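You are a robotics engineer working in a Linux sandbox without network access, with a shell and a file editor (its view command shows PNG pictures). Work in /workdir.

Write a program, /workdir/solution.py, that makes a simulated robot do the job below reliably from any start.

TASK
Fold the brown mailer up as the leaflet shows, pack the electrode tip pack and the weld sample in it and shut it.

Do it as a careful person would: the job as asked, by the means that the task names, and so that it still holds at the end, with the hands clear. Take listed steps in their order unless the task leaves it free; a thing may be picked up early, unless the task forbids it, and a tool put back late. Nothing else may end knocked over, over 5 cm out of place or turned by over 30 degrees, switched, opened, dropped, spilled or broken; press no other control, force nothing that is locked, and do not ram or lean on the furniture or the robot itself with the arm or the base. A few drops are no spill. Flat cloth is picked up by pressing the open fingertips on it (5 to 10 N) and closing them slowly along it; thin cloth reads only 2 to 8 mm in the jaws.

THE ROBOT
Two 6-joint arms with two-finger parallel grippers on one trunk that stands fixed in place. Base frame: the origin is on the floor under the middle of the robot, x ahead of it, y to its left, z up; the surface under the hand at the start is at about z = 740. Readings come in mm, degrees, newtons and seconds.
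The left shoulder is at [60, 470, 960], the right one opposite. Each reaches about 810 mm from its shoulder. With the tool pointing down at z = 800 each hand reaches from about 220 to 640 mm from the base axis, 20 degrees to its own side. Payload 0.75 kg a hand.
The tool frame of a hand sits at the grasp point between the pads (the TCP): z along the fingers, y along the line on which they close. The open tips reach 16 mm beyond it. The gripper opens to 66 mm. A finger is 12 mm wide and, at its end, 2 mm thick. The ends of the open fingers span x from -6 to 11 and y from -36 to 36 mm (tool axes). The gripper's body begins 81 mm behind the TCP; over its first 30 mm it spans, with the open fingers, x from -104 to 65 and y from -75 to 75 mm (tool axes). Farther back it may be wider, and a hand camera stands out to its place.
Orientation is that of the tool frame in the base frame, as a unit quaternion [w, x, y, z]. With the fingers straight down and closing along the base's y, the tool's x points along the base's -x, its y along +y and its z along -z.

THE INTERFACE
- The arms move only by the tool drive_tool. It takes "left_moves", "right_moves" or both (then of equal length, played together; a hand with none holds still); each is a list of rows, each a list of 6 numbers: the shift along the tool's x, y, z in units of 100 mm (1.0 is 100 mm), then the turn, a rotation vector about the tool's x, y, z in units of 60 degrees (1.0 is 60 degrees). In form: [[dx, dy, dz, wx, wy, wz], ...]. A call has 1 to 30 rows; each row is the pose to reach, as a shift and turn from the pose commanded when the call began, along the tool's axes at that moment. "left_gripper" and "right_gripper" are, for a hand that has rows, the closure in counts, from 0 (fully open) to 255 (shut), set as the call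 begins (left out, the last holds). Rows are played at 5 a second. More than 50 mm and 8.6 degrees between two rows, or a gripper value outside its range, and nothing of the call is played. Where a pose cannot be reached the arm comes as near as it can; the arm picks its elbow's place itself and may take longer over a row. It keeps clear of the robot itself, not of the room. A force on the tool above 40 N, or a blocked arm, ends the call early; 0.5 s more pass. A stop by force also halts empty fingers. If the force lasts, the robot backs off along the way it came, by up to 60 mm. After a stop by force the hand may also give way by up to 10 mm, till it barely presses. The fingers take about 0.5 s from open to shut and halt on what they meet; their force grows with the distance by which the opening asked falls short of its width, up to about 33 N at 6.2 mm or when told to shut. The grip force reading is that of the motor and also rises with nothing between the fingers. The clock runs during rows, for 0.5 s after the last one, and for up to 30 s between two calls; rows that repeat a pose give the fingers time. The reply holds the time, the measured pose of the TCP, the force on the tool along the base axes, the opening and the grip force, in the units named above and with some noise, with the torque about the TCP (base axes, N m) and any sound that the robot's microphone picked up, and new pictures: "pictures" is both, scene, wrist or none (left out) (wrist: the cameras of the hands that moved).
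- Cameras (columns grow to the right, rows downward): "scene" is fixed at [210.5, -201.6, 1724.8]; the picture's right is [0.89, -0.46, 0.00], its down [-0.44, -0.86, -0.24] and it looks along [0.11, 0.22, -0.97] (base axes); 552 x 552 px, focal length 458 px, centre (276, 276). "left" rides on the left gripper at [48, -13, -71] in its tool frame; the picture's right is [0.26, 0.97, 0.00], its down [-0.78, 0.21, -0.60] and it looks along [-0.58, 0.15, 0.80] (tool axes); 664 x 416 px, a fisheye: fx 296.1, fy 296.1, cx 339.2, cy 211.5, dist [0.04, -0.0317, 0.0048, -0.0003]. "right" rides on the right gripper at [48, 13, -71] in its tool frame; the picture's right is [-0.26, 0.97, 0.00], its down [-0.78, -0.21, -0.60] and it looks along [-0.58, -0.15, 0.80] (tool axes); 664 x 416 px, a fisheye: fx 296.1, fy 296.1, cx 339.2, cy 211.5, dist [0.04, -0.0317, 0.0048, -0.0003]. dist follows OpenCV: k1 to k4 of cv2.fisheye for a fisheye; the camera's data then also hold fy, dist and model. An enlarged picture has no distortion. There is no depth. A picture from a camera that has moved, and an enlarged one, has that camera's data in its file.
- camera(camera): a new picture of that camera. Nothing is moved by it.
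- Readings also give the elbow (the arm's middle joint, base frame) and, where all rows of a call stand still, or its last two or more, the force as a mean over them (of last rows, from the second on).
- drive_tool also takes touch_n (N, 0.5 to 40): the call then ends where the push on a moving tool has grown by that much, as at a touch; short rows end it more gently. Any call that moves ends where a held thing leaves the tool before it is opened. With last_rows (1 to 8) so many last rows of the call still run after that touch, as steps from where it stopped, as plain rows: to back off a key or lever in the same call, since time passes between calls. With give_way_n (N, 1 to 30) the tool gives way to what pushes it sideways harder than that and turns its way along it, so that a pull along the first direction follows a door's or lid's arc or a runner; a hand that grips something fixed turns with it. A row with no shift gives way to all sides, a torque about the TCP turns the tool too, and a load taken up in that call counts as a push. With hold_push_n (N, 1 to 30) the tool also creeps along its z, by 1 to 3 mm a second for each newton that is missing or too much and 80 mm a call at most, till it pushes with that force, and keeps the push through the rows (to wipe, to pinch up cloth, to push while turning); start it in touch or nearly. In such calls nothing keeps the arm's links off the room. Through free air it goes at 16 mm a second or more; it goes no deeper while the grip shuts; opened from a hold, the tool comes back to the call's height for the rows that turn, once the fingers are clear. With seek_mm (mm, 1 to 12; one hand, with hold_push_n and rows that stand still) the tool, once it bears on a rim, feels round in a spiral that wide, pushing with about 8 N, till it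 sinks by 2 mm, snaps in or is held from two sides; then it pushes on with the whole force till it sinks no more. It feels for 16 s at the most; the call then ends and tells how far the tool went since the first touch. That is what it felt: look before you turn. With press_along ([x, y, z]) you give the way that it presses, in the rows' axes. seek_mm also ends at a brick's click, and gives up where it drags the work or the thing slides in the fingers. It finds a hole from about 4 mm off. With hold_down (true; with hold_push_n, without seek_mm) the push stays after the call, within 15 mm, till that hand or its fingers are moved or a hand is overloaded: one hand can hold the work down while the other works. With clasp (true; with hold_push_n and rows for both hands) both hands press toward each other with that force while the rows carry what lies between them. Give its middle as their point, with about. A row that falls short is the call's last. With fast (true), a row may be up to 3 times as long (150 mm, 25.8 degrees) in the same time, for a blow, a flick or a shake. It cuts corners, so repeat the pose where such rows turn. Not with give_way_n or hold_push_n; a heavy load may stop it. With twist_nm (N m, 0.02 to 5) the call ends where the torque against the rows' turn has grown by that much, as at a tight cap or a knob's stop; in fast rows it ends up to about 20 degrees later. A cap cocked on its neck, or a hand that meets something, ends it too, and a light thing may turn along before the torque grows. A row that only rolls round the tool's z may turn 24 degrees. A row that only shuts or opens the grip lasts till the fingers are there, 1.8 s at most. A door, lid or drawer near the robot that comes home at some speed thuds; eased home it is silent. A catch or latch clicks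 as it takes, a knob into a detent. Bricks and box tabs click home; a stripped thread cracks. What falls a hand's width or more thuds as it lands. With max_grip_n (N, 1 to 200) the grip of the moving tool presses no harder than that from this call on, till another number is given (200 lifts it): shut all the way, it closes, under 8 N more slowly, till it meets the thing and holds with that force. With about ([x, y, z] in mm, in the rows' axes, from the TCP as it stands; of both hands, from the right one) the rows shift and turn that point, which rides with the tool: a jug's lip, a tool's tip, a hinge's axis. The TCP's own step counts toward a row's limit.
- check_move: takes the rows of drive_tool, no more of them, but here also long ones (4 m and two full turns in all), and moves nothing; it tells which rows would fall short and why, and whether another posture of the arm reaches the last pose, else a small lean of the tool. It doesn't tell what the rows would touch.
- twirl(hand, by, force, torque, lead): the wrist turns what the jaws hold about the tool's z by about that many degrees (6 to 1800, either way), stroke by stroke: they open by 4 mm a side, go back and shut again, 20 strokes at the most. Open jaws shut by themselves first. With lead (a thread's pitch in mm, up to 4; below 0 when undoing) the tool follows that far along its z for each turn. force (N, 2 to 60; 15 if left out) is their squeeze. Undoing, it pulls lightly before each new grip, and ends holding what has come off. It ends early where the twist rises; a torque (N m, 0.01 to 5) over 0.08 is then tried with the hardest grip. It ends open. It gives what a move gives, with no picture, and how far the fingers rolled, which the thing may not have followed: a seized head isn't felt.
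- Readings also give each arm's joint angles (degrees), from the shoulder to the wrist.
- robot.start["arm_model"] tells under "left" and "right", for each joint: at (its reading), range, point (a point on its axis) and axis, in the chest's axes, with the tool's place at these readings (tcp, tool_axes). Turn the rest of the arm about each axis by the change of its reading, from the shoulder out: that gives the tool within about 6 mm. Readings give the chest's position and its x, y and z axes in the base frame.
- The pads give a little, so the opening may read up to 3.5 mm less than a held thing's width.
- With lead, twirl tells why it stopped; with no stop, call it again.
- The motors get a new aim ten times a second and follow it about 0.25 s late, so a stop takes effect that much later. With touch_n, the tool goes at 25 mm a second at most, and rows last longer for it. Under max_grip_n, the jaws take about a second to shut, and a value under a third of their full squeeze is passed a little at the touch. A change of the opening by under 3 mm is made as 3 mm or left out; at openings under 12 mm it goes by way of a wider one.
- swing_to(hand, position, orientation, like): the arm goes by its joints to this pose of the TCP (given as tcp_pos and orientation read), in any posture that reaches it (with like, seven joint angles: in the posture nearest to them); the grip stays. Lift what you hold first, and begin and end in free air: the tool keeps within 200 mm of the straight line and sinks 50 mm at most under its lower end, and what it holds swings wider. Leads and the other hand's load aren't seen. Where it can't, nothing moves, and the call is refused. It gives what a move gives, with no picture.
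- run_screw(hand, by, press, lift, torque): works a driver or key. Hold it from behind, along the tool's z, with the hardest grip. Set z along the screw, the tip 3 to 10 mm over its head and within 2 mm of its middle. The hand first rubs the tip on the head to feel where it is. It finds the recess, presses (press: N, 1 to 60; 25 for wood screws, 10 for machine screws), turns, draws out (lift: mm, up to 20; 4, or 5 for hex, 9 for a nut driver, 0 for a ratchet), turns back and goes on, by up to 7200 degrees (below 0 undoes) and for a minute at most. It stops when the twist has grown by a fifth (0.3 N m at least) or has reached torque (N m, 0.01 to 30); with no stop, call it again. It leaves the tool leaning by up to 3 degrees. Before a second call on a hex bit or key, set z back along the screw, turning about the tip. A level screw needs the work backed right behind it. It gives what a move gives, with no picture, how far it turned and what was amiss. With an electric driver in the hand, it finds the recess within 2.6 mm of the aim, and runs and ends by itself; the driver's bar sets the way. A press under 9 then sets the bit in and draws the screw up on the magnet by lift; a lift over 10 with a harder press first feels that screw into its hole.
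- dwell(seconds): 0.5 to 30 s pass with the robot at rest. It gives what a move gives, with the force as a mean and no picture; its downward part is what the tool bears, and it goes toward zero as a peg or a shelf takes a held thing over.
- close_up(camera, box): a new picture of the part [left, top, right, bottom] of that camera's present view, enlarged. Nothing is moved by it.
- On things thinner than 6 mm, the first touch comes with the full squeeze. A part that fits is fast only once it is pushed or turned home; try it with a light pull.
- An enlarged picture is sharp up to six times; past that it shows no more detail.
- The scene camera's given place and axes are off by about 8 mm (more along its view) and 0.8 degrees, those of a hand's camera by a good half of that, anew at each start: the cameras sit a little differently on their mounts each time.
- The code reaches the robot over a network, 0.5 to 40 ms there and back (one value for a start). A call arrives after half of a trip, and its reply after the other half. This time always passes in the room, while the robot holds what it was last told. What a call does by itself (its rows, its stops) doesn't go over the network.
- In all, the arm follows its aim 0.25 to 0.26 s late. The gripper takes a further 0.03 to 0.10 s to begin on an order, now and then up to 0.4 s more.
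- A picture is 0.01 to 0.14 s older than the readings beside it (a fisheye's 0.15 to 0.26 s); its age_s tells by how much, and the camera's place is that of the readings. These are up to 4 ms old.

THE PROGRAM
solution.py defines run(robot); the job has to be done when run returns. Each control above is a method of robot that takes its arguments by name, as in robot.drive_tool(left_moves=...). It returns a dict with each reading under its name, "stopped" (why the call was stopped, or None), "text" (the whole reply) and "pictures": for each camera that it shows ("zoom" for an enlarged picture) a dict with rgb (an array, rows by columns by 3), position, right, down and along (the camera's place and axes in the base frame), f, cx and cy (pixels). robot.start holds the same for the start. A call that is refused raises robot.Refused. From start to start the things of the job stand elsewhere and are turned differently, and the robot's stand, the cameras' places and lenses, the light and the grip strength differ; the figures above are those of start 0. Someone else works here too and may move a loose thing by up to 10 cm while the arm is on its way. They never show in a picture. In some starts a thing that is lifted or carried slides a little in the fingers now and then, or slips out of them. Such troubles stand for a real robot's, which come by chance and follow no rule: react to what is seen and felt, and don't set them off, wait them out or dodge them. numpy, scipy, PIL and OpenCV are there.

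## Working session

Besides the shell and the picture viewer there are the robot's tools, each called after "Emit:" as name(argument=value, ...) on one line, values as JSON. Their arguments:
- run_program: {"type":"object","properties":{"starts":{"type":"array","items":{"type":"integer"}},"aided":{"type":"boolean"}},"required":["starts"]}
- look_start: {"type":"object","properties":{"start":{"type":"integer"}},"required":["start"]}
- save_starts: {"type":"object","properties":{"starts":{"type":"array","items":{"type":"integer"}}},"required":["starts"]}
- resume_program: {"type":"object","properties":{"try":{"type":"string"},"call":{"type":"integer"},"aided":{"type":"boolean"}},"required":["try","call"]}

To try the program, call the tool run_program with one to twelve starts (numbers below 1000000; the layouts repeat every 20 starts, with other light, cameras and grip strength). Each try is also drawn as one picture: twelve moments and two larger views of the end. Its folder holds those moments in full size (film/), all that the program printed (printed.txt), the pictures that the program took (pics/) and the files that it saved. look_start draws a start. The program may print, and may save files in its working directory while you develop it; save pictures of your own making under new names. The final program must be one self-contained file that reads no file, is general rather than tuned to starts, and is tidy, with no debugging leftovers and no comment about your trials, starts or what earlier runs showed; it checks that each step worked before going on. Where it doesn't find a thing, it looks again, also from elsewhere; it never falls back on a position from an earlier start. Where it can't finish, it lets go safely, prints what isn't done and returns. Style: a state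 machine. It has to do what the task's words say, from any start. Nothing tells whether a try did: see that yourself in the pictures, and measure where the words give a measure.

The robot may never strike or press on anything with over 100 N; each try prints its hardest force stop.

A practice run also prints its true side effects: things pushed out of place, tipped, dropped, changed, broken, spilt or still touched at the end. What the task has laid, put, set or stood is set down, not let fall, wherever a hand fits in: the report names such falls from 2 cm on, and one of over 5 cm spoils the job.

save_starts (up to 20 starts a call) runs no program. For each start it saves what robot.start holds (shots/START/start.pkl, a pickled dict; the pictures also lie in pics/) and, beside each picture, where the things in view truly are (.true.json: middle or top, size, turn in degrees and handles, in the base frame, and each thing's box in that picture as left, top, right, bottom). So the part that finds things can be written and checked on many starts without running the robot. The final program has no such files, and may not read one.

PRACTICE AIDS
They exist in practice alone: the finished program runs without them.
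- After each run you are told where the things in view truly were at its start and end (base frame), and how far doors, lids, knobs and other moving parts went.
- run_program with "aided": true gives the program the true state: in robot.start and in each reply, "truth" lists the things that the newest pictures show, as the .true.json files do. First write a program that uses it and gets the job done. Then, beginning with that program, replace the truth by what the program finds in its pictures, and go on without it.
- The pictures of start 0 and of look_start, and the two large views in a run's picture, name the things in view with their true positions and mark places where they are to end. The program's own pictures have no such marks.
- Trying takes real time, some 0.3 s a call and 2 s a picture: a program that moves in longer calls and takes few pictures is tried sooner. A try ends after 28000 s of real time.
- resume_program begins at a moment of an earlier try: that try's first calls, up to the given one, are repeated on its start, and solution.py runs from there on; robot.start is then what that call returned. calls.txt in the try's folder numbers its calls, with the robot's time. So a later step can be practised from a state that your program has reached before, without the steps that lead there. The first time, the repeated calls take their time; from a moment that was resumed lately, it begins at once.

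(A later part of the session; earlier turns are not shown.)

```bash
cd /workdir; sed -n 520,960p solution.py
```

```text
    def __init__(self, start, side):
        self.side, self.kin = side, Kin(start, side)
        self.offset = np.zeros(6)
        self.mount = inv(read_pose(start, side)) @ camera_pose(start['pictures'][side])
        self.push = np.zeros(3)
        self.update(start)
        self.resume()

    def update(self, reply):
        self.q, _ = self.kin.ik(read_pose(reply, self.side), np.array(reply[self.side + '_joint angles'])[Kin.USED])
        self.opening = reply[self.side + '_opening']
        self.pinching = reply[self.side + '_grip_force'] > 8 and self.opening > 0.8

    def resume(self):
        """After a stop the robot holds the arm where it is."""
        self.cmd, self.goal_q = self.kin.fk(self.q - self.SAG), self.q.copy()
        self.drift, self.load = np.zeros(6), np.zeros(3)

    @property
    def T(self):
        return self.kin.fk(self.q + self.offset)

    @property
    def goal(self):
        return self.kin.fk(self.goal_q + self.offset)

    def solve(self, T, seed):
        q, err = self.kin.ik(T, seed + self.offset)
        return q - self.offset, err

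    def track(self, poses, q):
        """The joint goals for poses that follow each other closely, or None if the arm cannot keep to them."""
        out = []
        for T in poses:
            new, err = self.solve(T, q)
            if err > 1 or np.abs(new - q).max() > 30:
                return None
            out.append(q := new)
        return out

    def postures(self, way):
        """The postures at the start of a way from which all of it stays clear of joint limits and of the straight wrist, best first."""
        poses = [T for A, B in zip(way, way[1:]) for T in between(A, B, count(A, B, 40, 8))]
        tried, ranked = [], []
        for wrist in self.WRISTS:
            q, err = self.solve(way[0], np.r_[50, 30, 90, wrist])
            if err > 0.5 or any(np.abs(q - other).max() < 5 for other in tried):
                continue
            tried.append(q)
            rest = self.track(poses, q)
            if rest is not None:
                Q = np.array([q] + rest)
                room = min((Q - self.kin.range[:, 0]).min(), (self.kin.range[:, 1] - Q).min(), np.abs(Q[:, 4]).min() - 9)
                if room > 2:
                    ranked.append((np.abs(q - self.goal_q)[3:].max() / 40 + 3 * (q[4] < 0) - min(room, 14), q))
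        return [q for _, q in sorted(ranked, key=lambda entry: entry[0])]

    def commands(self, goals):
        """The poses to command so that sagging, sticky joints reach these goals and press with the wanted push."""
        out, last = [], self.q
        for q in goals:
            self.drift = np.clip(self.drift + (q - last) / self.REVERSAL, -1, 1)
            self.load = self.load + np.clip(self.push - self.load, -5, 5)
            wind = np.degrees(self.kin.jac(q)[1][:3]).T @ self.load / 1000 / self.STIFFNESS
            out.append(self.kin.fk(q - self.SAG + self.PLAY * self.drift + wind))
            last = q
        return out


class Rig:
    """The robot's controls, in terms of true poses of its hands; clicked holds the hands at whose move a click was heard."""

    def __init__(self, robot):
        self.robot = robot
        self.arm = {h: Arm(robot.start, h) for h in SIDES}
        self.scene = camera_pose(robot.start['pictures']['scene'])
        self.clicked = set()

    def call(self, name, **args):
        try:
            reply = getattr(self.robot, name)(**args)
        except self.robot.Refused as refusal:
            raise OutOfReach(f'{name} was refused: {refusal}') from None
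        if 'left_tcp_pos' in reply:
            for arm in self.arm.values():
                arm.update(reply)
        if 'heard: click' in reply['text']:
            self.clicked |= {h for h in SIDES if h + '_moves' in args}
        return reply

    def wait(self, seconds):
        while seconds > 0:
            self.call('dwell', seconds=min(seconds, 30))
            seconds -= 30

    def swing(self, h, q, halvings=2):
        """Takes a free hand to a posture by its joints; a swing that the robot refuses is made in halves."""
        arm = self.arm[h]
        aim_q = q - arm.SAG
        T = arm.kin.fk(aim_q)
        try:
            reply = self.call('swing_to', hand=h, position=T[:3, 3].tolist(), like=np.insert(aim_q, 2, 0).tolist(),
                              orientation=Rot.from_matrix(T[:3, :3]).as_quat(scalar_first=True).tolist())
        except OutOfReach:
            if not halvings:
                raise
            self.swing(h, (arm.goal_q + q) / 2, halvings - 1)
            return self.swing(h, q, halvings - 1)
        arm.resume()
        if reply['stopped']:
            raise Trouble(f'the {h} arm was stopped: {reply["stopped"]}')
        arm.cmd, arm.goal_q = T, q

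    def can_follow(self, h, way):
        """Asks the robot whether a hand would keep clear of its body on the first stretch of a way."""
        arm = self.arm[h]
        qs = arm.track([T for A, B in zip([arm.goal, *way], way) for T in between(A, B, count(A, B, 50, 12))][:30], arm.goal_q)
        if qs is None:
            return False
        rows = rows_to(arm.cmd, [arm.kin.fk(q - arm.SAG) for q in qs])
        return 'fall short' not in self.call('check_move', **{h + '_moves': rows})['text']

    def play(self, goals, grip=None, pictures='none', **options):
        """Plays the joint goals of one or both hands, one a row."""
        rows = max(map(len, goals.values()))
        for i in range(0, rows, 30):
            for h, qs in goals.items():
                arm = self.arm[h]
                poses = arm.commands(qs[i:i + 30])
                options[h + '_moves'] = rows_to(arm.cmd, poses)
                if grip is not None:
                    options[h + '_gripper'] = int(np.clip(round(255 * (1 - grip / OPEN)), 0, 255))
                arm.cmd, arm.goal_q = poses[-1], qs[i:i + 30][-1]
            reply = self.call('drive_tool', pictures=pictures if i + 30 >= rows else 'none', **options)
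            if reply['stopped'] or 'out of reach' in reply['text']:
                for h in goals:
                    self.arm[h].resume()
                told = [line for line in reply['text'].split('\n') if 'stopped' in line or 'reach' in line]
                raise (Slipped if 'left the tool' in reply['text'] else Trouble)('a move was cut short: ' + ' '.join(told))
        return reply

    def together(self, ways, step=22.0, turn=5.0, rest=0, **options):
        """Takes hands along straight lines through their poses; step and turn are the most per row, rest adds rows that stand still."""
        legs = {h: list(zip([self.arm[h].goal, *way], way)) for h, way in ways.items()}
        counts = np.max([[count(A, B, step, turn) for A, B in pairs] for pairs in legs.values()], axis=0)
        goals = {}
        for h, pairs in legs.items():
            arm = self.arm[h]
            qs = arm.track([T for (A, B), n in zip(pairs, counts) for T in between(A, B, n)], arm.goal_q)
            if qs is None:
                raise OutOfReach(f'the {h} hand cannot reach {ways[h][-1][:3, 3].round()}')
            qs = qs or [arm.goal_q]
            goals[h] = qs + qs[-1:] * rest
        return self.play(goals, **options)

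    def move(self, h, *way, **options):
        return self.together({h: way}, **options)

    def squeeze(self, h, T, grip, **options):
        """Narrows the jaws on card that yields, which the robot may take for a slip, while the hand goes to a pose."""
        for _ in range(3):
            try:
                return self.move(h, T, grip=grip, **options)
            except Slipped:
                pass
        return self.move(h, T, grip=grip, **options)

    def press(self, newtons, *hands, inward=0):
        """Makes hands press down, and toward the other hand, where they stand; with 0 they stop pressing."""
        for h in hands:
            self.arm[h].push = np.array([0, -SIDES[h] * inward, -newtons], float)
        self.together({h: [] for h in hands}, rest=int(max(np.abs(self.arm[h].push - self.arm[h].load).max() for h in hands) / 5))

    def hand_view(self, h):
        if self.arm[h].opening < OPEN - 5:
            self.move(h, grip=OPEN, rest=2)
        self.wait(0.5)
        picture, arm = self.call('camera', camera=h)['pictures'][h], self.arm[h]
        return View(picture, arm.T @ arm.mount, HAND_SLACK)

    def scene_view(self, point=None, radius=None):
        """The scene camera's whole picture, or an enlargement of what lies round a point."""
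        if point is None:
            return View(self.call('camera', camera='scene')['pictures']['scene'], self.scene, SCENE_SLACK)
        whole = View(self.robot.start['pictures']['scene'], self.scene, SCENE_SLACK)
        size = np.array(whole.card.shape[::-1])
        half = min(radius * whole.f[0] / np.linalg.norm(point - self.scene[:3, 3]), size.min() / 2)
        middle = np.clip(whole.project(point), half, size - half)
        box = np.r_[middle - half, middle + half].astype(int).tolist()
        return View(self.call('close_up', camera='scene', box=box)['pictures']['zoom'], self.scene, SCENE_SLACK)


def hand_pose(h, frame, u, v, z, lean=0, roll=0, turn=0, back=0, pitch=0, finger=0):
    """A pose of a hand in a frame on the table; the two hands mirror each other.

    The middle between the fingertips is u ahead, v to the hand's own side and z up. The hand leans outward by lean and
    toward the robot by back; pitch then tips all of it toward the robot and turn swings it about the upright.
    At roll 0 its camera is outside and it closes along u.
    With finger, the point that far outward along the closing line is placed instead of the middle.
    """
    k = SIDES[h]
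    R = (rot([0, 0, 1], k * turn) @ rot([0, 1, 0], -pitch) @ rot([1, 0, 0], -k * lean) @ rot([0, 1, 0], -back)
         @ np.array([[0, k, 0], [k, 0, 0], [0, 0, -1]]) @ rot([0, 0, 1], k * roll))
    outward = R[:, 1] * np.sign(k * R[1, 1] - R[2, 1])
    return frame @ pose(R, np.array([u, k * v, z]) - TIP * R[:, 2] - finger * outward)


# ---------------------------------------------------------------- the job

BENCH = pose(None, [0, 0, TABLE])
OTHER = {'left': 'right', 'right': 'left'}
TAG = {'left': 'L', 'right': 'R'}
FACING = flat(380, 0, -90)
LID_CREASE = (47.5, 59.3)
LID = 89.6
# For each kind of flap: the side it is swept from, its crease, and the finger's heights and leans before and after.
# The finger climbs on a back ear, or the back wall would tip forward and jam the ear on the floor.
FLAPS = {'fear': (1, 79.9, (24, 24), (50, 50)), 'bear': (-1, 79.9, (23, 36), (56, 64)), 'wing': (-1, 72, (88, 88), (66, 66))}
PACK, WELD = 'electrode tip pack', 'weld sample'
GRIP_WIDTH = {PACK: 50, WELD: 24}
RELEASE_Z = {PACK: 19, WELD: 29}
# The front and the top of the robot's plate, and points on a shut hand's hull.
PLATE = (185.0, 825.0)
HAND = np.array([(x, side * y, TIP - behind) for side in (1, -1) for x, y, behind in (
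    (0, 2, 0), (-15, 12, 25), (15, 12, 25), (-24, 23, 50), (22, 23, 50), (-24, 76, 90), (16, 76, 90), (-24, 38, 90),
    (62, 22, 88), (-100, 24, 110), (-118, 24, 137))])
# Distances and tilts from which a hand's camera looks: like the working postures for calibrating, from above otherwise.
CALIBRATION_LOOKS = [(300, dict(lean=12)), (220, dict(lean=35)), (200, dict(lean=55)), (230, dict(lean=40, pitch=-35)),
                     (200, dict(lean=40, pitch=20)), (220, dict(lean=8, roll=-90)), (220, dict(roll=-90, back=30)),
                     (220, dict(lean=52, roll=-90)), (290, dict(lean=30, roll=-90))]
LOOKS = [(320, dict(lean=20)), (360, dict(lean=25, roll=-90)), (400, dict(lean=25, pitch=15))]
# Places on the flat blank where a fingertip may press to slide it.
SPOTS = np.array([(x, y, 0) for x in (-180, -115, -55, 0, 55, 115, 180) for y in (-25, 0, 25)]
                 + [(x, y, 0) for x in (-50, 0, 50) for y in (-72, 75, 125, 170, 215)])


class Bench:
    """What is known of the things on the table, and the looks and moves that the states share."""

    def __init__(self, robot):
        self.rig = Rig(robot)
        self.arm = self.rig.arm
        self.M = None
        self.shape = dict.fromkeys(PANELS, 0.0)
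        self.items, self.exit, self.carried = {}, {}, {}

    def at(self, h, u, v, z, *args, **kwargs):
        """A hand pose in the mailer's frame, turned by quarters so that u points away from the robot."""
        quarter = 90 * round(yaw_of(self.M) / 90)
        return hand_pose(h, self.M @ pose(rot([0, 0, 1], -quarter)), u, v, z, *args, **kwargs)

    def clearance(self, h, postures):
        """How near a hand comes to the mailer, to things on the table and to the robot's plate as it swings through postures."""
        arm = self.arm[h]
        hull = HAND + np.outer(np.sign(HAND[:, 1]) * (HAND[:, 2] > -60), [0, arm.opening / 2, 0])
        path = [q for a, b in zip(postures, postures[1:]) for q in np.linspace(a, b, int(np.abs(a - b).max() / 3) + 2)]
        P = np.vstack([apply(arm.kin.fk(q + arm.offset), hull) for q in path])
        room = min(P[:, 2].min() - TABLE - 16, np.hypot(*np.maximum(P[:, ::2] - PLATE, 0).T).min())
        return room if self.M is None else min(room, cKDTree(card_points(self.M, self.shape)).query(P)[0].min())

    def begin(self, h, *way):
        """Brings a free hand to the start of a way, in a posture that suits all of it, and lifts it over what lies between."""
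        arm = self.arm[h]
        postures = arm.postures(way)
        if not postures:
            raise OutOfReach(f'the {h} hand cannot follow the way from {way[0][:3, 3].round()}')
        q = postures[0]
        above = lambda T, seed, by: arm.solve(pose(None, [0, SIDES[h] * by / 2, by]) @ T, seed)[0]
        routes = [[q]]
        for by in (50, 100):
            first, last = above(arm.goal, arm.goal_q, by), above(way[0], q, by)
            routes += [[last, q], [first, q], [first, last, q]]
        enough = min(25, *(self.clearance(h, [end, end]) - 2 for end in (arm.goal_q, q)))
        for step in max(routes, key=lambda route: min(enough, self.clearance(h, [arm.goal_q, *route]))):
            self.rig.swing(h, step)

    def rest(self, h):
        self.begin(h, hand_pose(h, BENCH, 350, 330, 170, lean=10))

    def look(self, h, target, far, tilt):
        """Points a hand's camera at a place, or as near it as the arm reaches, from that far away and takes a picture."""
        for aside in (0, 60, 120):
            T = hand_pose(h, BENCH, 0, 0, 0, **tilt)
            spot = self.arm[h].mount[:3, 3] + far * unit([-0.3, 0, 1])
            T[:3, 3] = target + [-aside / 2, SIDES[h] * aside, 0] - T[:3, :3] @ spot
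            T = raised(T, max(TABLE + 70 - T[2, 3], 0))
            if near(T, self.arm[h].goal, 20, 2):
                break
            if self.arm[h].postures([T]):
                self.begin(h, T)
                break
        return self.rig.hand_view(h)

    def locate(self, hands=SIDES, guesses=({},), doubtful=()):
        """Measures where the mailer is and how its panels stand; after a poor fit the hands look from elsewhere and farther round."""
        middle = apply(self.M, [0, 0, 30])
        hands = sorted(hands, key=lambda h: SIDES[h] * self.arm[h].goal[1, 3])
        for (far, tilt), reach in zip(LOOKS, (120, 200, 320)):
            views = [self.look(h, middle, far, tilt) for h in hands] + [self.rig.scene_view(middle, 150 + reach)]
            fit = fit_mailer(views, self.M, [self.shape | guess for guess in guesses], doubtful, reach)
            if fit:
                self.M, self.shape = fit
                return
        raise Trouble('the mailer was not recognised')

    def confirm(self, h, *doubtful):
        """Looks again with the free hand once the other one holds the mailer."""
        before = self.M
        self.locate([h], doubtful=doubtful)
        if not near(before, self.M, 16, 9):
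            raise Trouble('the mailer has moved')

    def survey(self, names):
        """Finds items anywhere on the table; the one that shows more orange is the tip pack."""
        views = []
        for x in (470, 320, 400):
            views += [self.look(h, np.array([x, 270 * k, TABLE]), 380, dict(roll=-90, lean=8)) for h, k in SIDES.items()]
            views.append(self.rig.scene_view())
            if x == 470:
                continue
            taken, found = card_points(self.M, self.shape), []
            for _ in names:
                fit, item = max((search_item(views, flat(380, y, 0), 210, taken) for y in (-380, 0, 380)), key=lambda f: f[0])
                taken = np.vstack([taken, item_points(item)])
                found += [item] if fit > 0.65 else []
            if len(found) == len(names):
                found.sort(key=lambda item: -orange_share(views, item))
                self.items.update({name: found[0 if name == PACK else -1] for name in names})
                return
        raise Trouble(f'the {" or the ".join(names)} was not found')

    def hold_flat(self, h, u, v, lean=35, turn=0, grip=25, force=14):
        """Presses two fingertips on a panel that lies on the table; a hand that already presses steps over to the new place."""
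        at = lambda out, z: self.at(h, u, v + out, z, lean, turn=turn)
        if self.arm[h].push.any():
            self.rig.press(0, h)
            self.rig.move(h, raised(self.arm[h].goal, 20), step=8)
        else:
            self.begin(h, at(50, 120), at(0, 6), at(0, 60) if turn else at(-75, 6))
        self.exit[h] = [at(0, 12), backed(at(0, 20), 130)]
        self.rig.move(h, at(0, 60 if turn else 28), at(0, 18), grip=grip)
        self.rig.move(h, at(0, 6), step=4)
        self.rig.press(force, h, inward=3)

    def hold_front(self, h, v=36, z=40, lean=35):
        """Pinches the front wall from above, which keeps it upright, sets the mailer straight and presses it on the table."""
        grasp = self.at(h, -46.5, v, z, lean)
        straight = FACING @ inv(self.M) @ grasp
        self.begin(h, backed(grasp, 115), grasp, straight)
        self.rig.move(h, backed(grasp, 40), grip=40)
        self.rig.move(h, grasp, step=12)
        self.rig.squeeze(h, grasp, 0, rest=4)
        if not self.arm[h].pinching:
            raise Trouble('the jaws missed the front wall')
        self.rig.move(h, straight, step=5, turn=2)
        self.M, self.exit[h] = FACING, [backed(straight, 40), backed(straight, 115)]
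        self.rig.press(8, h)

    def hold_rim(self, h):
        """Presses two fingertips on the outer edge of a side wall, where the lid passes them."""
        at = lambda v, z: self.at(h, 0, v, z, 24)
        self.exit[h] = [at(86, 75), at(140, 150)]
        self.begin(h, at(140, 150), at(82, 60))
        self.rig.move(h, at(88, 85), grip=60)
        self.rig.move(h, at(82, 72), at(82, 61), step=5)
        self.rig.press(20, h, inward=2)
        if self.lag(h)[1] < -7:
            raise Trouble('the fingertips missed the side wall')

    def let_go(self, h):
        self.rig.press(0, h)
        if self.arm[h].pinching:
            self.rig.move(h, grip=30, rest=2)
        self.rig.move(h, *self.exit.pop(h))

    def lag(self, h):
        """How far outward and upward of their goal the fingertips have come to rest."""
        arm = self.arm[h]
        _, y, z = apply(arm.T, [0, 0, TIP]) - apply(arm.goal, [0, 0, TIP])
        return SIDES[h] * y, z

    def back_off(self):
        """After trouble: sets down what is carried, opens the jaws and draws both hands away, the holding one last."""
        for h in sorted(SIDES, key=lambda h: h in self.exit):
            arm = self.arm[h]
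            arm.push = np.zeros(3)
            if h in self.carried and arm.opening > 10:
                with suppress(Trouble):
                    self.rig.move(h, *self.carried[h], step=12)
            with suppress(Trouble):
                self.rig.squeeze(h, arm.goal, min(arm.opening + 25, OPEN), max_grip_n=200, rest=2)
            if arm.goal[2, 3] < TABLE + 200:
                with suppress(Trouble):
                    self.rig.move(h, backed(arm.goal, 50), raised(backed(arm.goal, 80), 30), step=12)
        self.exit, self.carried = {}, {}

    def pick(self, h, name, grasps):
        """Hovers over an item until its picture agrees with where it is thought to be, then grips it; returns the grasp.

        Each entry of grasps holds a hand pose in the item's frame and the poses that are to follow it.
        """
        for _ in range(4):
            item = self.items.pop(name)
            item = flat(*item[:2, 3], wrap(yaw_of(item) - 90, 180))
            ways = ([raised(item @ grasp, 110), item @ grasp, *rest] for grasp, rest in grasps)
            for way in ways:
                with suppress(OutOfReach):
                    self.begin(h, *way)
                    if self.rig.can_follow(h, way[1:]):
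                        break
            else:
                raise Trouble(f'the {name} is out of reach')
            views = [self.rig.hand_view(h), self.rig.scene_view(item[:3, 3], 190)]
            fit, seen = search_item(views, item, 120, card_points(self.M, self.shape))
            if fit < 0.6:
                raise Trouble(f'the {name} is not where it was')
            self.items[name] = seen
            seen = flat(*seen[:2, 3], yaw_of(item) + wrap(yaw_of(seen) - 90 - yaw_of(item), 180))
            if near(seen, item, 15, 12):
                break
        A = seen @ inv(item) @ way[1]
        del self.items[name]
        self.rig.move(h, raised(A, 25))
        self.rig.move(h, A, step=6)
        if self.lag(h)[1] > 4.5:
            raise Trouble(f'the fingers came down on the {name}')
        self.rig.squeeze(h, A, 0, max_grip_n=25, rest=5)
        self.check_grip(h, name)
        return A, way[2:]

    def check_grip(self, h, name):
        if abs(self.arm[h].opening - GRIP_WIDTH[name]) > 6:
            raise Trouble(f'the jaws do not hold the {name}')


class State(NamedTuple):
    aim: str
    done: bool
    action: Callable
    outcomes: list = [{}]
```

```bash
cd /workdir; sed -n 960,1411p solution.py
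```

```text
    outcomes: list = [{}]
    tries: int = 4


class Job(Bench):
    """The state machine: each state has a test of whether its work is done, and the first one that is not done runs."""

    def __init__(self, robot):
        super().__init__(robot)
        self.parked, self.packed, self.over_box = set(), set(), set()
        self.lid_hand = self.expected = None
        self.runs = Counter()
        self.out_of_reach = False

    def states(self):
        """The states in their order; outcomes are the hinge angles that an action may leave, the wanted ones first."""
        s, runs = self.shape, self.runs
        shutting = runs['shut the lid'] > 0 and s['lid'] > 25
        placed = lambda goal, mm, degrees: near(self.M, goal, *((6, 2) if self.out_of_reach else (mm, degrees)))
        yield State('calibrate the cameras', self.M is not None, self.calibrate, [])
        yield State('see the mailer', self.expected is None, self.inspect, [], 2)
        for name in (WELD, PACK):
            yield State(f'put the {name} aside', name in self.parked, partial(self.park, name), [] if name == WELD else [{}], 5)
        walls_up = s['back'] > 86 - 5 * runs['raise the back wall'] or runs['turn the front to the robot']
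        yield State('turn the blank sideways', walls_up or placed(self.sideways(), 24, 8), self.turn_sideways, tries=9)
        yield State('raise the front wall', s['front'] > 72 or runs['raise the back wall'], self.raise_front,
                    [{'front': 84, 'base': 4, 'back': 4}], 6)
        yield State('raise the back wall', walls_up, self.raise_back, [{'back': 84, 'base': 0}, {'back': 50, 'base': 0}])
        yield State('turn the front to the robot', shutting or placed(FACING, 32, 10), partial(self.drag, FACING), tries=8)
        for h, t in TAG.items():
            ears = {'fear' + t: 94, 'bear' + t: 94}
            yield State(f'fold the {h} ears', s['outer' + t] > 20 or min(s[ear] for ear in ears) > 75, partial(self.fold_ears, h), [ears])
        for h, t in reversed(TAG.items()):
            aim = f'lock the {h} side wall'
            walls = [dict(zip(('outer' + t, 'top' + t, 'inner' + t), a)) for a in ((90, 83, 97), (45, 48, 63), (50, 0, 0))]
            yield State(aim, s['outer' + t] > 80 and (h in self.rig.clicked or runs[aim] > 1), partial(self.lock_side, h), walls)
        for h, t in TAG.items():
            yield State(f'fold the {h} wing', shutting or s['wing' + t] > 82, partial(self.fold_wing, h), [{'wing' + t: 94}])
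        yield State('fold the tuck flap', s['lid'] < -25 or len(self.packed) == 2, self.fold_tuck, [{'lid': -38, 'tuck': 51}])
        for name in (PACK, WELD):
            yield State(f'pack the {name}', name in self.packed, partial(self.pack, name), [{'wingL': 94, 'wingR': 94}], 6)
        yield State('shut the lid', s['lid'] > 86 and s['tuck'] > 78, self.shut_lid, [{'lid': 91, 'tuck': 88}, {'lid': 50, 'tuck': 70}])

    def step(self, state):
        """Runs a state's action; what it may have done to the mailer, or left undone, is then to be looked at."""
        print(state.aim)
        self.runs[state.aim] += 1
        if state.outcomes:
            unchanged = {name: self.shape[name] for name in state.outcomes[0]}
            self.expected = state.outcomes + [unchanged] * bool(unchanged)
            self.out_of_reach = False
        try:
            state.action()
        except Trouble as trouble:
            print(f'trying to {state.aim}: {trouble}')
            self.out_of_reach |= isinstance(trouble, OutOfReach) and bool(state.outcomes)
            self.back_off()

    def inspect(self):
        self.locate(guesses=self.expected, doubtful=list(self.expected[0]))
        self.expected = None
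        del self.runs['see the mailer']

    def run(self):
        while (state := next((state for state in self.states() if not state.done), None)) and self.runs[state.aim] < state.tries:
            self.step(state)
        for h in SIDES:
            with suppress(Trouble):
                self.rest(h)
        print(f'not done: could not {state.aim}, nor do what comes after it' if state else 'done: the mailer is folded, packed and shut')

    # ------------------------------------------------------------ getting ready

    def calibrate(self):
        for h in SIDES:
            self.rest(h)
        M = search_mailer([self.rig.scene_view()], FACING, {}, 300, range(0, 360, 6))
        middle = apply(M, [0, 50, 0])
        calibration = Calibration(self.rig, M)
        if not calibration.add(self.rig.scene_view(middle, 270)):
            raise Trouble('the blank was not found')
        for h, k in SIDES.items():
            target = np.array([np.clip(middle[0], 350, 410), k * max(k * middle[1], -30), TABLE])
            if sum(calibration.add(self.look(h, target, far, tilt), h) for far, tilt in CALIBRATION_LOOKS) < 5:
                raise Trouble(f'the {h} camera saw too little of the blank')
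            self.rest(h)
        fit = fit_mailer([self.rig.scene_view(middle, 270)], calibration.M, [{}], ())
        if not fit or not near(fit[0], calibration.M, 3, 1):
            raise Trouble('the blank has moved')
        self.M = calibration.M
        self.lid_hand = 'left' if abs(yaw_of(self.M)) <= 95 else 'right'

    def hand_for(self, name):
        if name not in self.items:
            self.survey([other for other in (PACK, WELD) if other not in self.packed])
        return 'left' if self.items[name][1, 3] > 0 else 'right'

    def park(self, name):
        """Sets an item down at the side of the table, clear of the blank and of the hands."""
        h = self.hand_for(name)
        taken = np.vstack([card_points(self.M, self.shape), *(item_points(item) for other, item in self.items.items() if other != name)])
        spots = (flat(x, SIDES[h] * y, 0) for x, y in ((400, 385), (400, 430), (400, 480), (500, 385), (310, 450), (400, 540)))
        spot = max(spots, key=lambda spot: min(85, np.linalg.norm(taken - spot[:3, 3], axis=1).min()))
        grasps = [hand_pose(h, pose(rot([0, 0, 1], turn)), 0, 0, 9, lean) for lean in (0, 15, -15, 28, -28) for turn in (0, 180)]
        A, (B,) = self.pick(h, name, [(grasp, [spot @ flat(0, 0, turn, 0) @ grasp]) for grasp in grasps for turn in (0, 180)])
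        self.carried[h] = [raised(A, 10), A]
        self.rig.move(h, raised(A, 10), raised(B, 10), B, step=14)
        self.check_grip(h, name)
        self.rig.move(h, grip=OPEN, max_grip_n=200, rest=2)
        del self.carried[h]
        self.rig.move(h, raised(B, 100))
        self.items[name] = spot @ flat(0, 0, 90, 0)
        self.parked.add(name)

    def sideways(self):
        k = SIDES[self.lid_hand]
        return flat(354, -60 * k, 90 - 90 * k)

    def turn_sideways(self):
        """Slides the flat blank under both hands until the lid lies toward one of them, as far as they reach in one stroke."""
        goal = self.sideways()
        if self.shape['front'] > 60:
            return self.drag(goal)
        goal = goal @ flat(0, 0, np.clip(wrap(yaw_of(goal) - yaw_of(self.M)), -6, 6), 0)
        farthest = lambda T: apply(T, RIM)[:, 0].max()
        room = max(farthest(self.M), 585)
        path = [self.M, *between(self.M, goal, count(self.M, goal, 12, 5))]
        path = [pose(None, [min(room - farthest(T), 0), 0, 0]) @ T for T in path]
        tracks = np.array([apply(T, SPOTS) for T in path]) - [0, 0, TABLE]
        for n in range(len(path), 1, -1):
            x, y = tracks[:n, :, 0], tracks[:n, :, 1]
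            strain = {h: (np.maximum(np.hypot(x - 60, y - 470 * k) - 520, 0) + 4 * np.maximum(310 - x, x - 480).clip(0)).max(0)
                      for h, k in SIDES.items()}
            apart = (y[:, :, None] - y[:, None, :]).min(0)
            cost = strain['left'][:, None] + strain['right'] + np.abs(apart - 170)
            cost[(apart < 100) | (strain['left'][:, None] > 150) | (strain['right'] > 150)] = np.inf
            if np.isfinite(cost.min()):
                break
        else:
            raise Trouble('the hands do not reach the blank')
        spots = dict(zip(SIDES, np.unravel_index(cost.argmin(), cost.shape)))
        ways = {h: [hand_pose(h, BENCH, p[0], SIDES[h] * p[1], 6, 40) for p in tracks[:n, i]] for h, i in spots.items()}
        for h, way in ways.items():
            self.begin(h, raised(way[0], 90), *way)
        self.rig.together({h: [raised(way[0], 12)] for h, way in ways.items()}, grip=0)
        self.rig.together({h: way[:1] for h, way in ways.items()}, step=4)
        self.rig.press(7, *SIDES)
        self.rig.together({h: way[1:] for h, way in ways.items()}, step=10, rest=2)
        self.M = path[n - 1]
        self.rig.press(0, *SIDES)
        self.rig.together({h: [raised(way[-1], 90)] for h, way in ways.items()})

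    # ------------------------------------------------------------ folding

    def feel_floor(self, h, T):
        """Lowers a fingertip toward a pose just under the table's top and tells how far above that it stays."""
        self.rig.move(h, T, step=3)
        return self.lag(h)[1]

    def lift_edge(self, h, u, edge, crease, angle):
        """Raises panels off the table: a fingertip bears on their cut edge, harder after a slip, and takes it round the crease."""
        at = lambda v, z: self.at(h, u, v, z, 8, -90, finger=23)
        reach = edge - crease
        self.begin(h, at(edge + 8, 110), at(edge - 14, 0), at(crease + 30, 45), at(edge + 30, 110))
        for bite in (8, 11, 14):
            self.rig.move(h, at(edge + 8, 10), grip=46)
            floor = self.feel_floor(h, at(edge + 8, -3)) - 4
            self.rig.move(h, at(edge + 6, floor), at(edge - bite, floor), step=3, rest=1)
            axis = crease + self.lag(h)[0] - bite
            arc = lambda a: at(*polar(axis, floor, reach - ramp(a, 8, bite, angle, bite - 2), a))
            self.rig.move(h, *map(arc, (2, 4, 6)), step=3)
            self.rig.move(h, *map(arc, range(8, angle + 1, 3)), step=6, rest=2)
            held = self.lag(h)[0] > bite / 2 - 1
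            self.rig.wait(10 * held)
            self.rig.move(h, *map(arc, range(angle, 4, -3)), at(*polar(axis, 0, reach + 12, 5)), step=9)
            if held:
                break
        self.rig.move(h, at(edge + 30, 110), step=14)

    def pry(self, h, at, edge, crease, angle):
        """Slips the lower finger under an edge that stands a little off the table, and bends the crease behind it."""
        arc = [at(*polar(crease, 4, edge - crease - 14, a), 33) for a in range(0, angle + 1, 6)]
        self.rig.move(h, at(edge + 20, 25, 33), at(edge + 12, 11, 33), grip=OPEN)
        floor = self.feel_floor(h, at(edge + 12, -2, 33)) - 2
        self.rig.move(h, at(edge + 12, floor + 1, 33), at(edge - 14, floor + 1, 33), step=5)
        if self.lag(h)[0] > 8:
            raise Trouble('the finger did not get under the card')
        self.rig.move(h, *arc[1:], step=15, rest=10)
        self.rig.move(h, *arc[-2:0:-1], at(edge - 10, 4, 33), step=15)

    def raise_front(self):
        """Creases the back wall so that a finger gets under the front wall, and bends that far past upright: card springs back."""
        holder, h = self.lid_hand, OTHER[self.lid_hand]
        at = lambda v, z, finger: self.at(h, 28, v, z, 52, -90, finger=finger)
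        arc = lambda a, r: at(*polar(46.5, CARD / 2, r, a, 3), 20)
        lying = self.shape['front'] < 30
        self.hold_flat(holder, 28, 64 if lying else 30)
        self.shape['base'] = self.shape['back'] if lying else 0
        self.confirm(h)
        if lying:
            self.lift_edge(h, 28, 104.3, -46.5, 23)
        self.begin(h, at(150, 110, 33), at(96, 4, 33), arc(90, 40), arc(155, 40))
        if lying:
            self.pry(h, at, 104.3, -46.5, 24)
            self.hold_flat(holder, 28, -8)
            self.rig.move(h, arc(10, 47), grip=40, step=6)
            self.rig.move(h, *(arc(a, ramp(a, 10, 47, 45, 42)) for a in range(15, 96, 10)), *(arc(a, 44) for a in (75, 55, 35)), step=9)
            self.hold_flat(holder, 28, 30)
        else:
            self.rig.move(h, at(125, 25, 33), at(112, 4, 33), grip=40)
            self.rig.move(h, arc(15, 46), arc(30, 44), step=9)
        self.rig.move(h, *(arc(a, 42) for a in range(48, 149, 10)), step=9, rest=3)
        self.rig.wait(12)
        self.rig.move(h, *(arc(a, 42) for a in range(145, 60, -10)), at(130, 110, 20), step=14)
        self.shape.update(front=84, base=0, back=4)
        self.let_go(holder)

    def raise_back(self):
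        """Shut fingers go under the lid and bend the back wall far past upright, while the other hand holds a side flap down."""
        h = self.lid_hand
        self.hold_flat(OTHER[h], 142, 18, lean=51, turn=-14, grip=0, force=26)
        self.shape['base'] = 0
        self.confirm(h, 'back')
        if self.shape['back'] < 13:
            low = lambda v, z, finger: self.at(h, 20, v, z, 52, -90, finger=finger)
            self.begin(h, low(290, 110, 33), low(233, 4, 33), low(180, 130, 33))
            self.pry(h, low, 245.2, 46.5, 42)
            self.rig.move(h, low(275, 10, 33), low(300, 90, 33))
            self.shape['back'] = 16
        at = lambda v, z, lean=50: self.at(h, ramp(v, 110, 55, 170, 32), v, z, lean)
        radius = lambda a: ramp(a, 5, 184, 15, 178, 20, 168, 25, 142, 30, 110, 35, 95, 45, 88, 130, 85, 150, 72)
        lean = lambda a: ramp(a, 5, 50, 10, 58, 20, 76, 25, 82, 30, 79, 45, 68, 90, 55, 160, 35)
        over = [at(*polar(46.5, CARD / 2, radius(a), a, 6), lean(a)) for a in range(5, 161, 5)]
        self.begin(h, at(290, 110), at(255, 10), *over)
        self.rig.move(h, at(255, 10), grip=0)
        self.rig.move(h, *over, step=12, rest=3)
        self.rig.wait(50)
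        self.rig.move(h, *over[:9:-2], at(200, 150), step=14)
        self.shape['back'] = 84
        self.let_go(OTHER[h])

    def drag(self, goal):
        """Takes the mailer by its front wall to another place on the table."""
        wall = apply(self.M, [0, -46.5, 0])
        h = OTHER[self.lid_hand] if abs(wrap(yaw_of(self.M) + 90)) > 40 else 'left' if wall[1] > 0 else 'right'
        grasp = hand_pose(h, pose(rot([0, 0, 1], 90)), -46.5, 35, 36)
        way = [T @ grasp for T in (self.M, *between(self.M, goal, 8))]
        self.rest(OTHER[h])
        self.begin(h, raised(way[0], 90), *way, raised(way[-1], 90))
        self.rig.move(h, raised(way[0], 35), grip=44)
        self.rig.move(h, way[0], step=12)
        self.rig.squeeze(h, way[0], 0, rest=4)
        try:
            self.rig.move(h, *way[1:], step=12, turn=4, rest=2)
        finally:
            moved = self.arm[h].T @ inv(grasp)
            self.M = flat(*moved[:2, 3], yaw_of(moved))
        self.rig.move(h, grip=36, rest=2)
        self.rig.move(h, raised(way[-1], 90))

    def fold_flap(self, h, flap):
        """One finger sweeps an ear or a wing round its upright crease; then the jaws pinch it flat on its wall."""
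        s, crease, heights, leans = FLAPS[flap]
        tipped = panel_frames(self.shape)['lid'] @ inv(panel_frames({'back': 90})['lid']) if flap == 'wing' else np.eye(4)

        def at(v, across, up=0, angle=90):
            z, lean = (np.interp(angle, (0, 75), ends) for ends in (heights, leans))
            return self.M @ tipped @ inv(self.M) @ self.at(h, s * (across - 22), v, z + up, lean)
        sweep = [at(*polar(crease, -46.5, 29, a, 5), 0, a) for a in range(-45, 121, 15)] + [at(crease - 20, -23.5)]
        self.begin(h, at(190, -72, 70, 0), *sweep, at(150, -20, 70))
        self.rig.move(h, at(140, -72, 5, 0), grip=44)
        self.rig.move(h, *sweep, step=9)
        self.rig.squeeze(h, sweep[-1], 0, rest=8)
        self.rig.move(h, grip=50, rest=2)
        self.rig.move(h, at(125, -20), at(190, -20, 70), step=14)
        self.shape[flap + TAG[h]] = 94

    def fold_ears(self, h):
        ears = [ear for ear in ('fear', 'bear') if self.shape[ear + TAG[h]] <= 75]
        self.hold_front(OTHER[h])
        self.confirm(h)
        for ear in ears:
            self.fold_flap(h, ear)
        self.let_go(OTHER[h])

    def raise_side(self, h):
        """The holding hand lifts the mailer's front so that a finger gets under the side flap and bends it up."""
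        low = lambda v, z: self.at(h, -25, v, z, 52, -90, finger=33)
        arc = lambda a: low(*polar(83.2, CARD / 2, ramp(a, 5, 96, 45, 78), a, 3))
        self.begin(h, low(270, 110), low(180, 4), arc(45), arc(90), arc(35), low(230, 70))
        self.rig.move(h, low(240, 25), low(222, 4), grip=OPEN)
        held = self.arm[OTHER[h]].goal
        self.rig.press(0, OTHER[h])
        self.rig.move(OTHER[h], raised(held, 25), step=8, rest=1)
        self.rig.move(h, low(182, 4), step=8)
        self.rig.move(OTHER[h], held, step=8)
        self.rig.press(8, OTHER[h])
        self.rig.move(h, *(arc(a) for a in range(10, 91, 10)), step=9, rest=4)
        self.rig.move(h, *(arc(a) for a in range(80, 29, -10)), low(240, 70), step=14)
        self.shape['outer' + TAG[h]] = 48

    def roll_side(self, h):
        """One finger rolls the inner wall over the ears while the other backs the outer wall; then the jaws press the tab home."""
        def at(v, z, lean, finger):
            return self.at(h, ramp(lean, 6, 4, 16, -10), v, z, lean, -90, back=ramp(lean, 10, 32, 28, 0), finger=finger)
        upper = lambda v, z, lean: at(v, z, lean, -23)
        lower = lambda z, lean, opening: at(86.5, z, lean, opening / 2)
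        if self.shape['inner' + TAG[h]] < 30:
            opening, start = 46, [upper(225, 100, 55), upper(200, 75, 55)]
            rise = [upper(*polar(83.2, CARD / 2, 97, a, 3), 55) for a in (34, 45, 60, 75, 90)] + [upper(60, 87, 50)]
        else:
            opening, start = OPEN, [at(200, 90, 55, 33), at(160, 20, 55, 33)]
            rise = [at(*polar(83.2, CARD / 2, 47, a, 3), 55, 33) for a in (25, 45, 60, 75, 88)] + [at(86.5, 44, 40, 33)]
        over = [lower(43, 36, 46), lower(39, 28, 46), lower(34, 16, 46), lower(30, 6, 46)]
        self.begin(h, *start, *rise, *over, lower(5, -2, 10), lower(130, 10, 10))
        self.rig.move(h, start[1], grip=opening)
        self.rig.move(h, *rise, step=9)
        self.rig.squeeze(h, over[0], 46, step=7, turn=4)
        self.rig.move(h, *over[1:], step=7, turn=4)
        for z, lean, opening in ((25, 2, 39), (22, -2, 26)):
            self.rig.squeeze(h, lower(z, lean, opening), opening, step=4, rest=1)
        self.seat_tab(h, lower)
        self.rig.squeeze(h, lower(28, 0, 9), 26, rest=2, max_grip_n=200)
        self.rig.move(h, lower(80, 2, 9), lower(130, 10, 9))

    def seat_tab(self, h, at):
        """Squeezes the rolled wall flat, grips it near its top and strokes it down until the tab is heard to click."""
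        for force in (10, 13, 7):
            self.rig.squeeze(h, at(22, -2, 8), 0, rest=4, max_grip_n=200)
            self.rig.squeeze(h, at(22, 0, 9), 16, rest=1)
            self.rig.squeeze(h, at(42, 0, 9), 16, step=7, rest=1)
            self.rig.squeeze(h, at(42, 0, 9), 0, rest=6, max_grip_n=force)
            for z in (30, 24, 18, 13):
                self.rig.squeeze(h, at(z, 0, 9), 0, step=3, rest=1)
                if h in self.rig.clicked:
                    return
            self.rig.squeeze(h, at(24, -2, 9), 18, rest=2, max_grip_n=200)

    def lock_side(self, h):
        self.rig.clicked.discard(h)
        self.hold_front(OTHER[h])
        self.confirm(h)
        if self.shape['outer' + TAG[h]] < 30:
            self.raise_side(h)
        self.roll_side(h)
        self.rest(h)
        self.let_go(OTHER[h])

    def fold_wing(self, h):
        self.hold_front(OTHER[h], 44, 45, 38)
        self.confirm(h)
        self.fold_flap(h, 'wing')
        self.let_go(OTHER[h])

    def fold_tuck(self):
        """Pinches the tuck flap from above and takes it backward: that folds it, and bends the lid out of the hands' way."""
        h = 'right'
        self.hold_front(OTHER[h], 44, 45, 38)
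        self.confirm(h)

        def at(lid, tuck, r=22):
            u, z = polar(*polar(*LID_CREASE, LID, 90 + lid), r, 90 + lid + tuck)
            return self.at(h, u, 30 + 0.5 * (r - 22), z, 28, pitch=lid + tuck)
        now = self.shape['back'] + self.shape['lid'] - 90, self.shape['tuck']
        bend = [at(*now)] + [at(-a, ramp(a, 0, 0, 40, 40, 80, 100)) for a in range(10, 81, 10) if -a < now[0]]
        self.begin(h, at(*now, 100), *bend, at(-45, 57, 100))
        self.rig.move(h, at(*now, 65), grip=50)
        self.rig.move(h, bend[0], step=12)
        self.rig.squeeze(h, bend[0], 0, rest=4)
        self.rig.move(h, *bend[1:], step=9, rest=10)
        self.rig.move(h, at(-60, 75), at(-45, 57), step=9)
        self.rig.move(h, grip=44, rest=2)
        self.rig.move(h, at(-45, 57, 100))
        self.shape.update(lid=-38, tuck=51)
        self.let_go(OTHER[h])

    # ------------------------------------------------------------ packing and shutting

    def pack(self, name):
        """Carries an item past the front of the wings and sets it down in the mailer, the sample on top of the pack."""
        try:
            h = self.hand_for(name)
        except Trouble:
            if name not in self.over_box:
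                raise
            self.packed.add(name)
            return
        self.rest(OTHER[h])
        way = [self.at(h, u, v, z, 12) for u, v, z in ((-30, 200, 30), (-42, 165, 95), (-42, 10, 95), (1, 0, 85))]
        B = self.at(h, 1, 0, RELEASE_Z[name], 12)
        grasps = [hand_pose(h, pose(rot([0, 0, 1], turn)), 0, 0, 9, 12) for turn in (0, 180)]
        A, _ = self.pick(h, name, [(grasp, [*way, B]) for grasp in grasps])
        self.carried[h] = [raised(A, 90), A]
        self.rig.move(h, raised(A, 20), *way[:2], step=16)
        self.check_grip(h, name)
        self.carried[h] = [*way[::-1], raised(A, 20), A]
        self.over_box.add(name)
        self.rig.move(h, *way[2:], raised(B, 20), step=14)
        self.rig.move(h, B, step=5, rest=1)
        self.check_grip(h, name)
        self.rig.move(h, grip=self.arm[h].opening + 7, max_grip_n=200, rest=2)
        del self.carried[h]
        self.packed.add(name)
        self.rig.move(h, *way[:0:-1], step=16)

    def shut_lid(self):
        """One finger brings the lid down while the other curls the tuck flap in behind the front wall."""
        h, opening = 'right', 44
        self.hold_rim(OTHER[h])
        self.confirm(h)
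        on_lid = lambda lid, r, behind=CARD / 2: np.array(polar(*LID_CREASE, r, 90 + lid, behind))
        on_tuck = lambda lid, tuck: np.array(polar(*on_lid(lid, LID, 0), 26, 90 + lid + tuck, CARD / 2))

        def at(point, pitch, lean):
            u, z = polar(*point, 6 * np.sin(np.radians(lean)), 90 + pitch)
            return self.at(h, u, ramp(lean, 45, 40, 70, 55), z, lean, pitch=pitch, turn=SIDES[h] * (-89 - yaw_of(self.M)))

        def shove(lid):
            pitch = ramp(lid, -10, -40, 45, -12)
            return at(polar(*on_tuck(lid, 58), opening / 2, pitch), pitch, ramp(lid, -45, 72, 30, 45))

        def wedge(lid, tuck):
            lower = on_tuck(lid, tuck)
            upper = min((on_lid(lid, r) for r in range(25, 88)), key=lambda p: abs(np.linalg.norm(p - lower) - opening))
            return at((lower + upper) / 2, np.degrees(np.arctan2(*(upper - lower)[::-1])), 45)
        lid = self.shape['lid']
        push = [shove(a) for a in range(-60, 31, 10) if a > min(lid - 22, 10)]
        curl = [wedge(45, tuck) for tuck in range(60, 121, 15)]
        enter = [wedge(a, 120) for a in (52, 59, 66)]
        down = [wedge(a, tuck) for a, tuck in ((69, 105), (72, 80), (75, 50), (78, 20), (84, 0), (91, 0))]
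        if lid > 68 and self.shape['tuck'] > 78:
            self.begin(h, raised(down[-1], 110), down[-1])
            self.rig.move(h, wedge(60, 0), grip=opening)
            down = [wedge(a, 0) for a in (70, 80, 91)]
        else:
            aside = lambda out, up: pose(None, [0, SIDES[h] * out, up]) @ push[0]
            self.begin(h, aside(105, 35), *push, *curl, *enter, *down, raised(down[-1], 80))
            self.rig.move(h, aside(45, 0), grip=opening)
            self.rig.move(h, *push, step=12)
            self.rig.move(h, *curl, step=6)
            self.rig.move(h, *enter, step=5, rest=1)
        self.rig.move(h, *down, step=5)
        self.rig.press(8, h)
        self.rig.wait(8)
        self.rig.press(0, h)
        self.rig.move(h, raised(down[-1], 20), step=5)
        self.rig.move(h, raised(down[-1], 110))
        self.let_go(OTHER[h])


def run(robot):
    Job(robot).run()
```

```bash
cd /workdir; sed -n '/^\[481/,/^\[532/p' runs/070_start23/log.txt | cut -c1-260 | head -40; tail -20 runs/070_start23/printed.txt | cut -c1-400; ls runs/070_start23/pics | tail -40
```

```text
[481 753s] pack the weld sample
   pick weld 1 o23.5 [-0.6 -5.7]
   TROUBLE 492 a move was cut short: stopped in row 18 (left hand): the held thing left the tool; the commanded pose is now the measured one
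   see[504] 3 (380,3,-90) err [-0.4 -0.7] -0.5 wingR=95/94 wingL=97/95
[504 785s] pack the weld sample
   survey
   see[532] 3 (380,3,-90) err [-0.3 -0.8] -0.5 wingR=95/94 wingL=97/95
[532 809s] shut the lid
see the mailer
lock the left side wall
see the mailer
fold the left wing
see the mailer
fold the right wing
see the mailer
fold the tuck flap
see the mailer
pack the electrode tip pack
see the mailer
pack the weld sample
trying to pack the weld sample: a move was cut short: stopped in row 18 (left hand): the held thing left the tool; the commanded pose is now the measured one
see the mailer
pack the weld sample
see the mailer
shut the lid
see the mailer
done: the mailer is folded, packed and shut
runs: pack the weld sample=2;
549_left.json
549_left.png
552_right.json
552_right.png
553_zoom.json
553_zoom.png
557_left.json
557_left.png
560_right.json
560_right.png
561_scene.json
561_scene.png
564_left.json
564_left.png
567_right.json
567_right.png
568_scene.json
568_scene.png
571_left.json
571_left.png
574_right.json
574_right.png
575_scene.json
575_scene.png
578_right.json
578_right.png
581_left.json
581_left.png
582_zoom.json
582_zoom.png
588_right.json
588_right.png
589_zoom.json
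589_zoom.png
607_right.json
607_right.png
611_left.json
611_left.png
612_zoom.json
612_zoom.png
```

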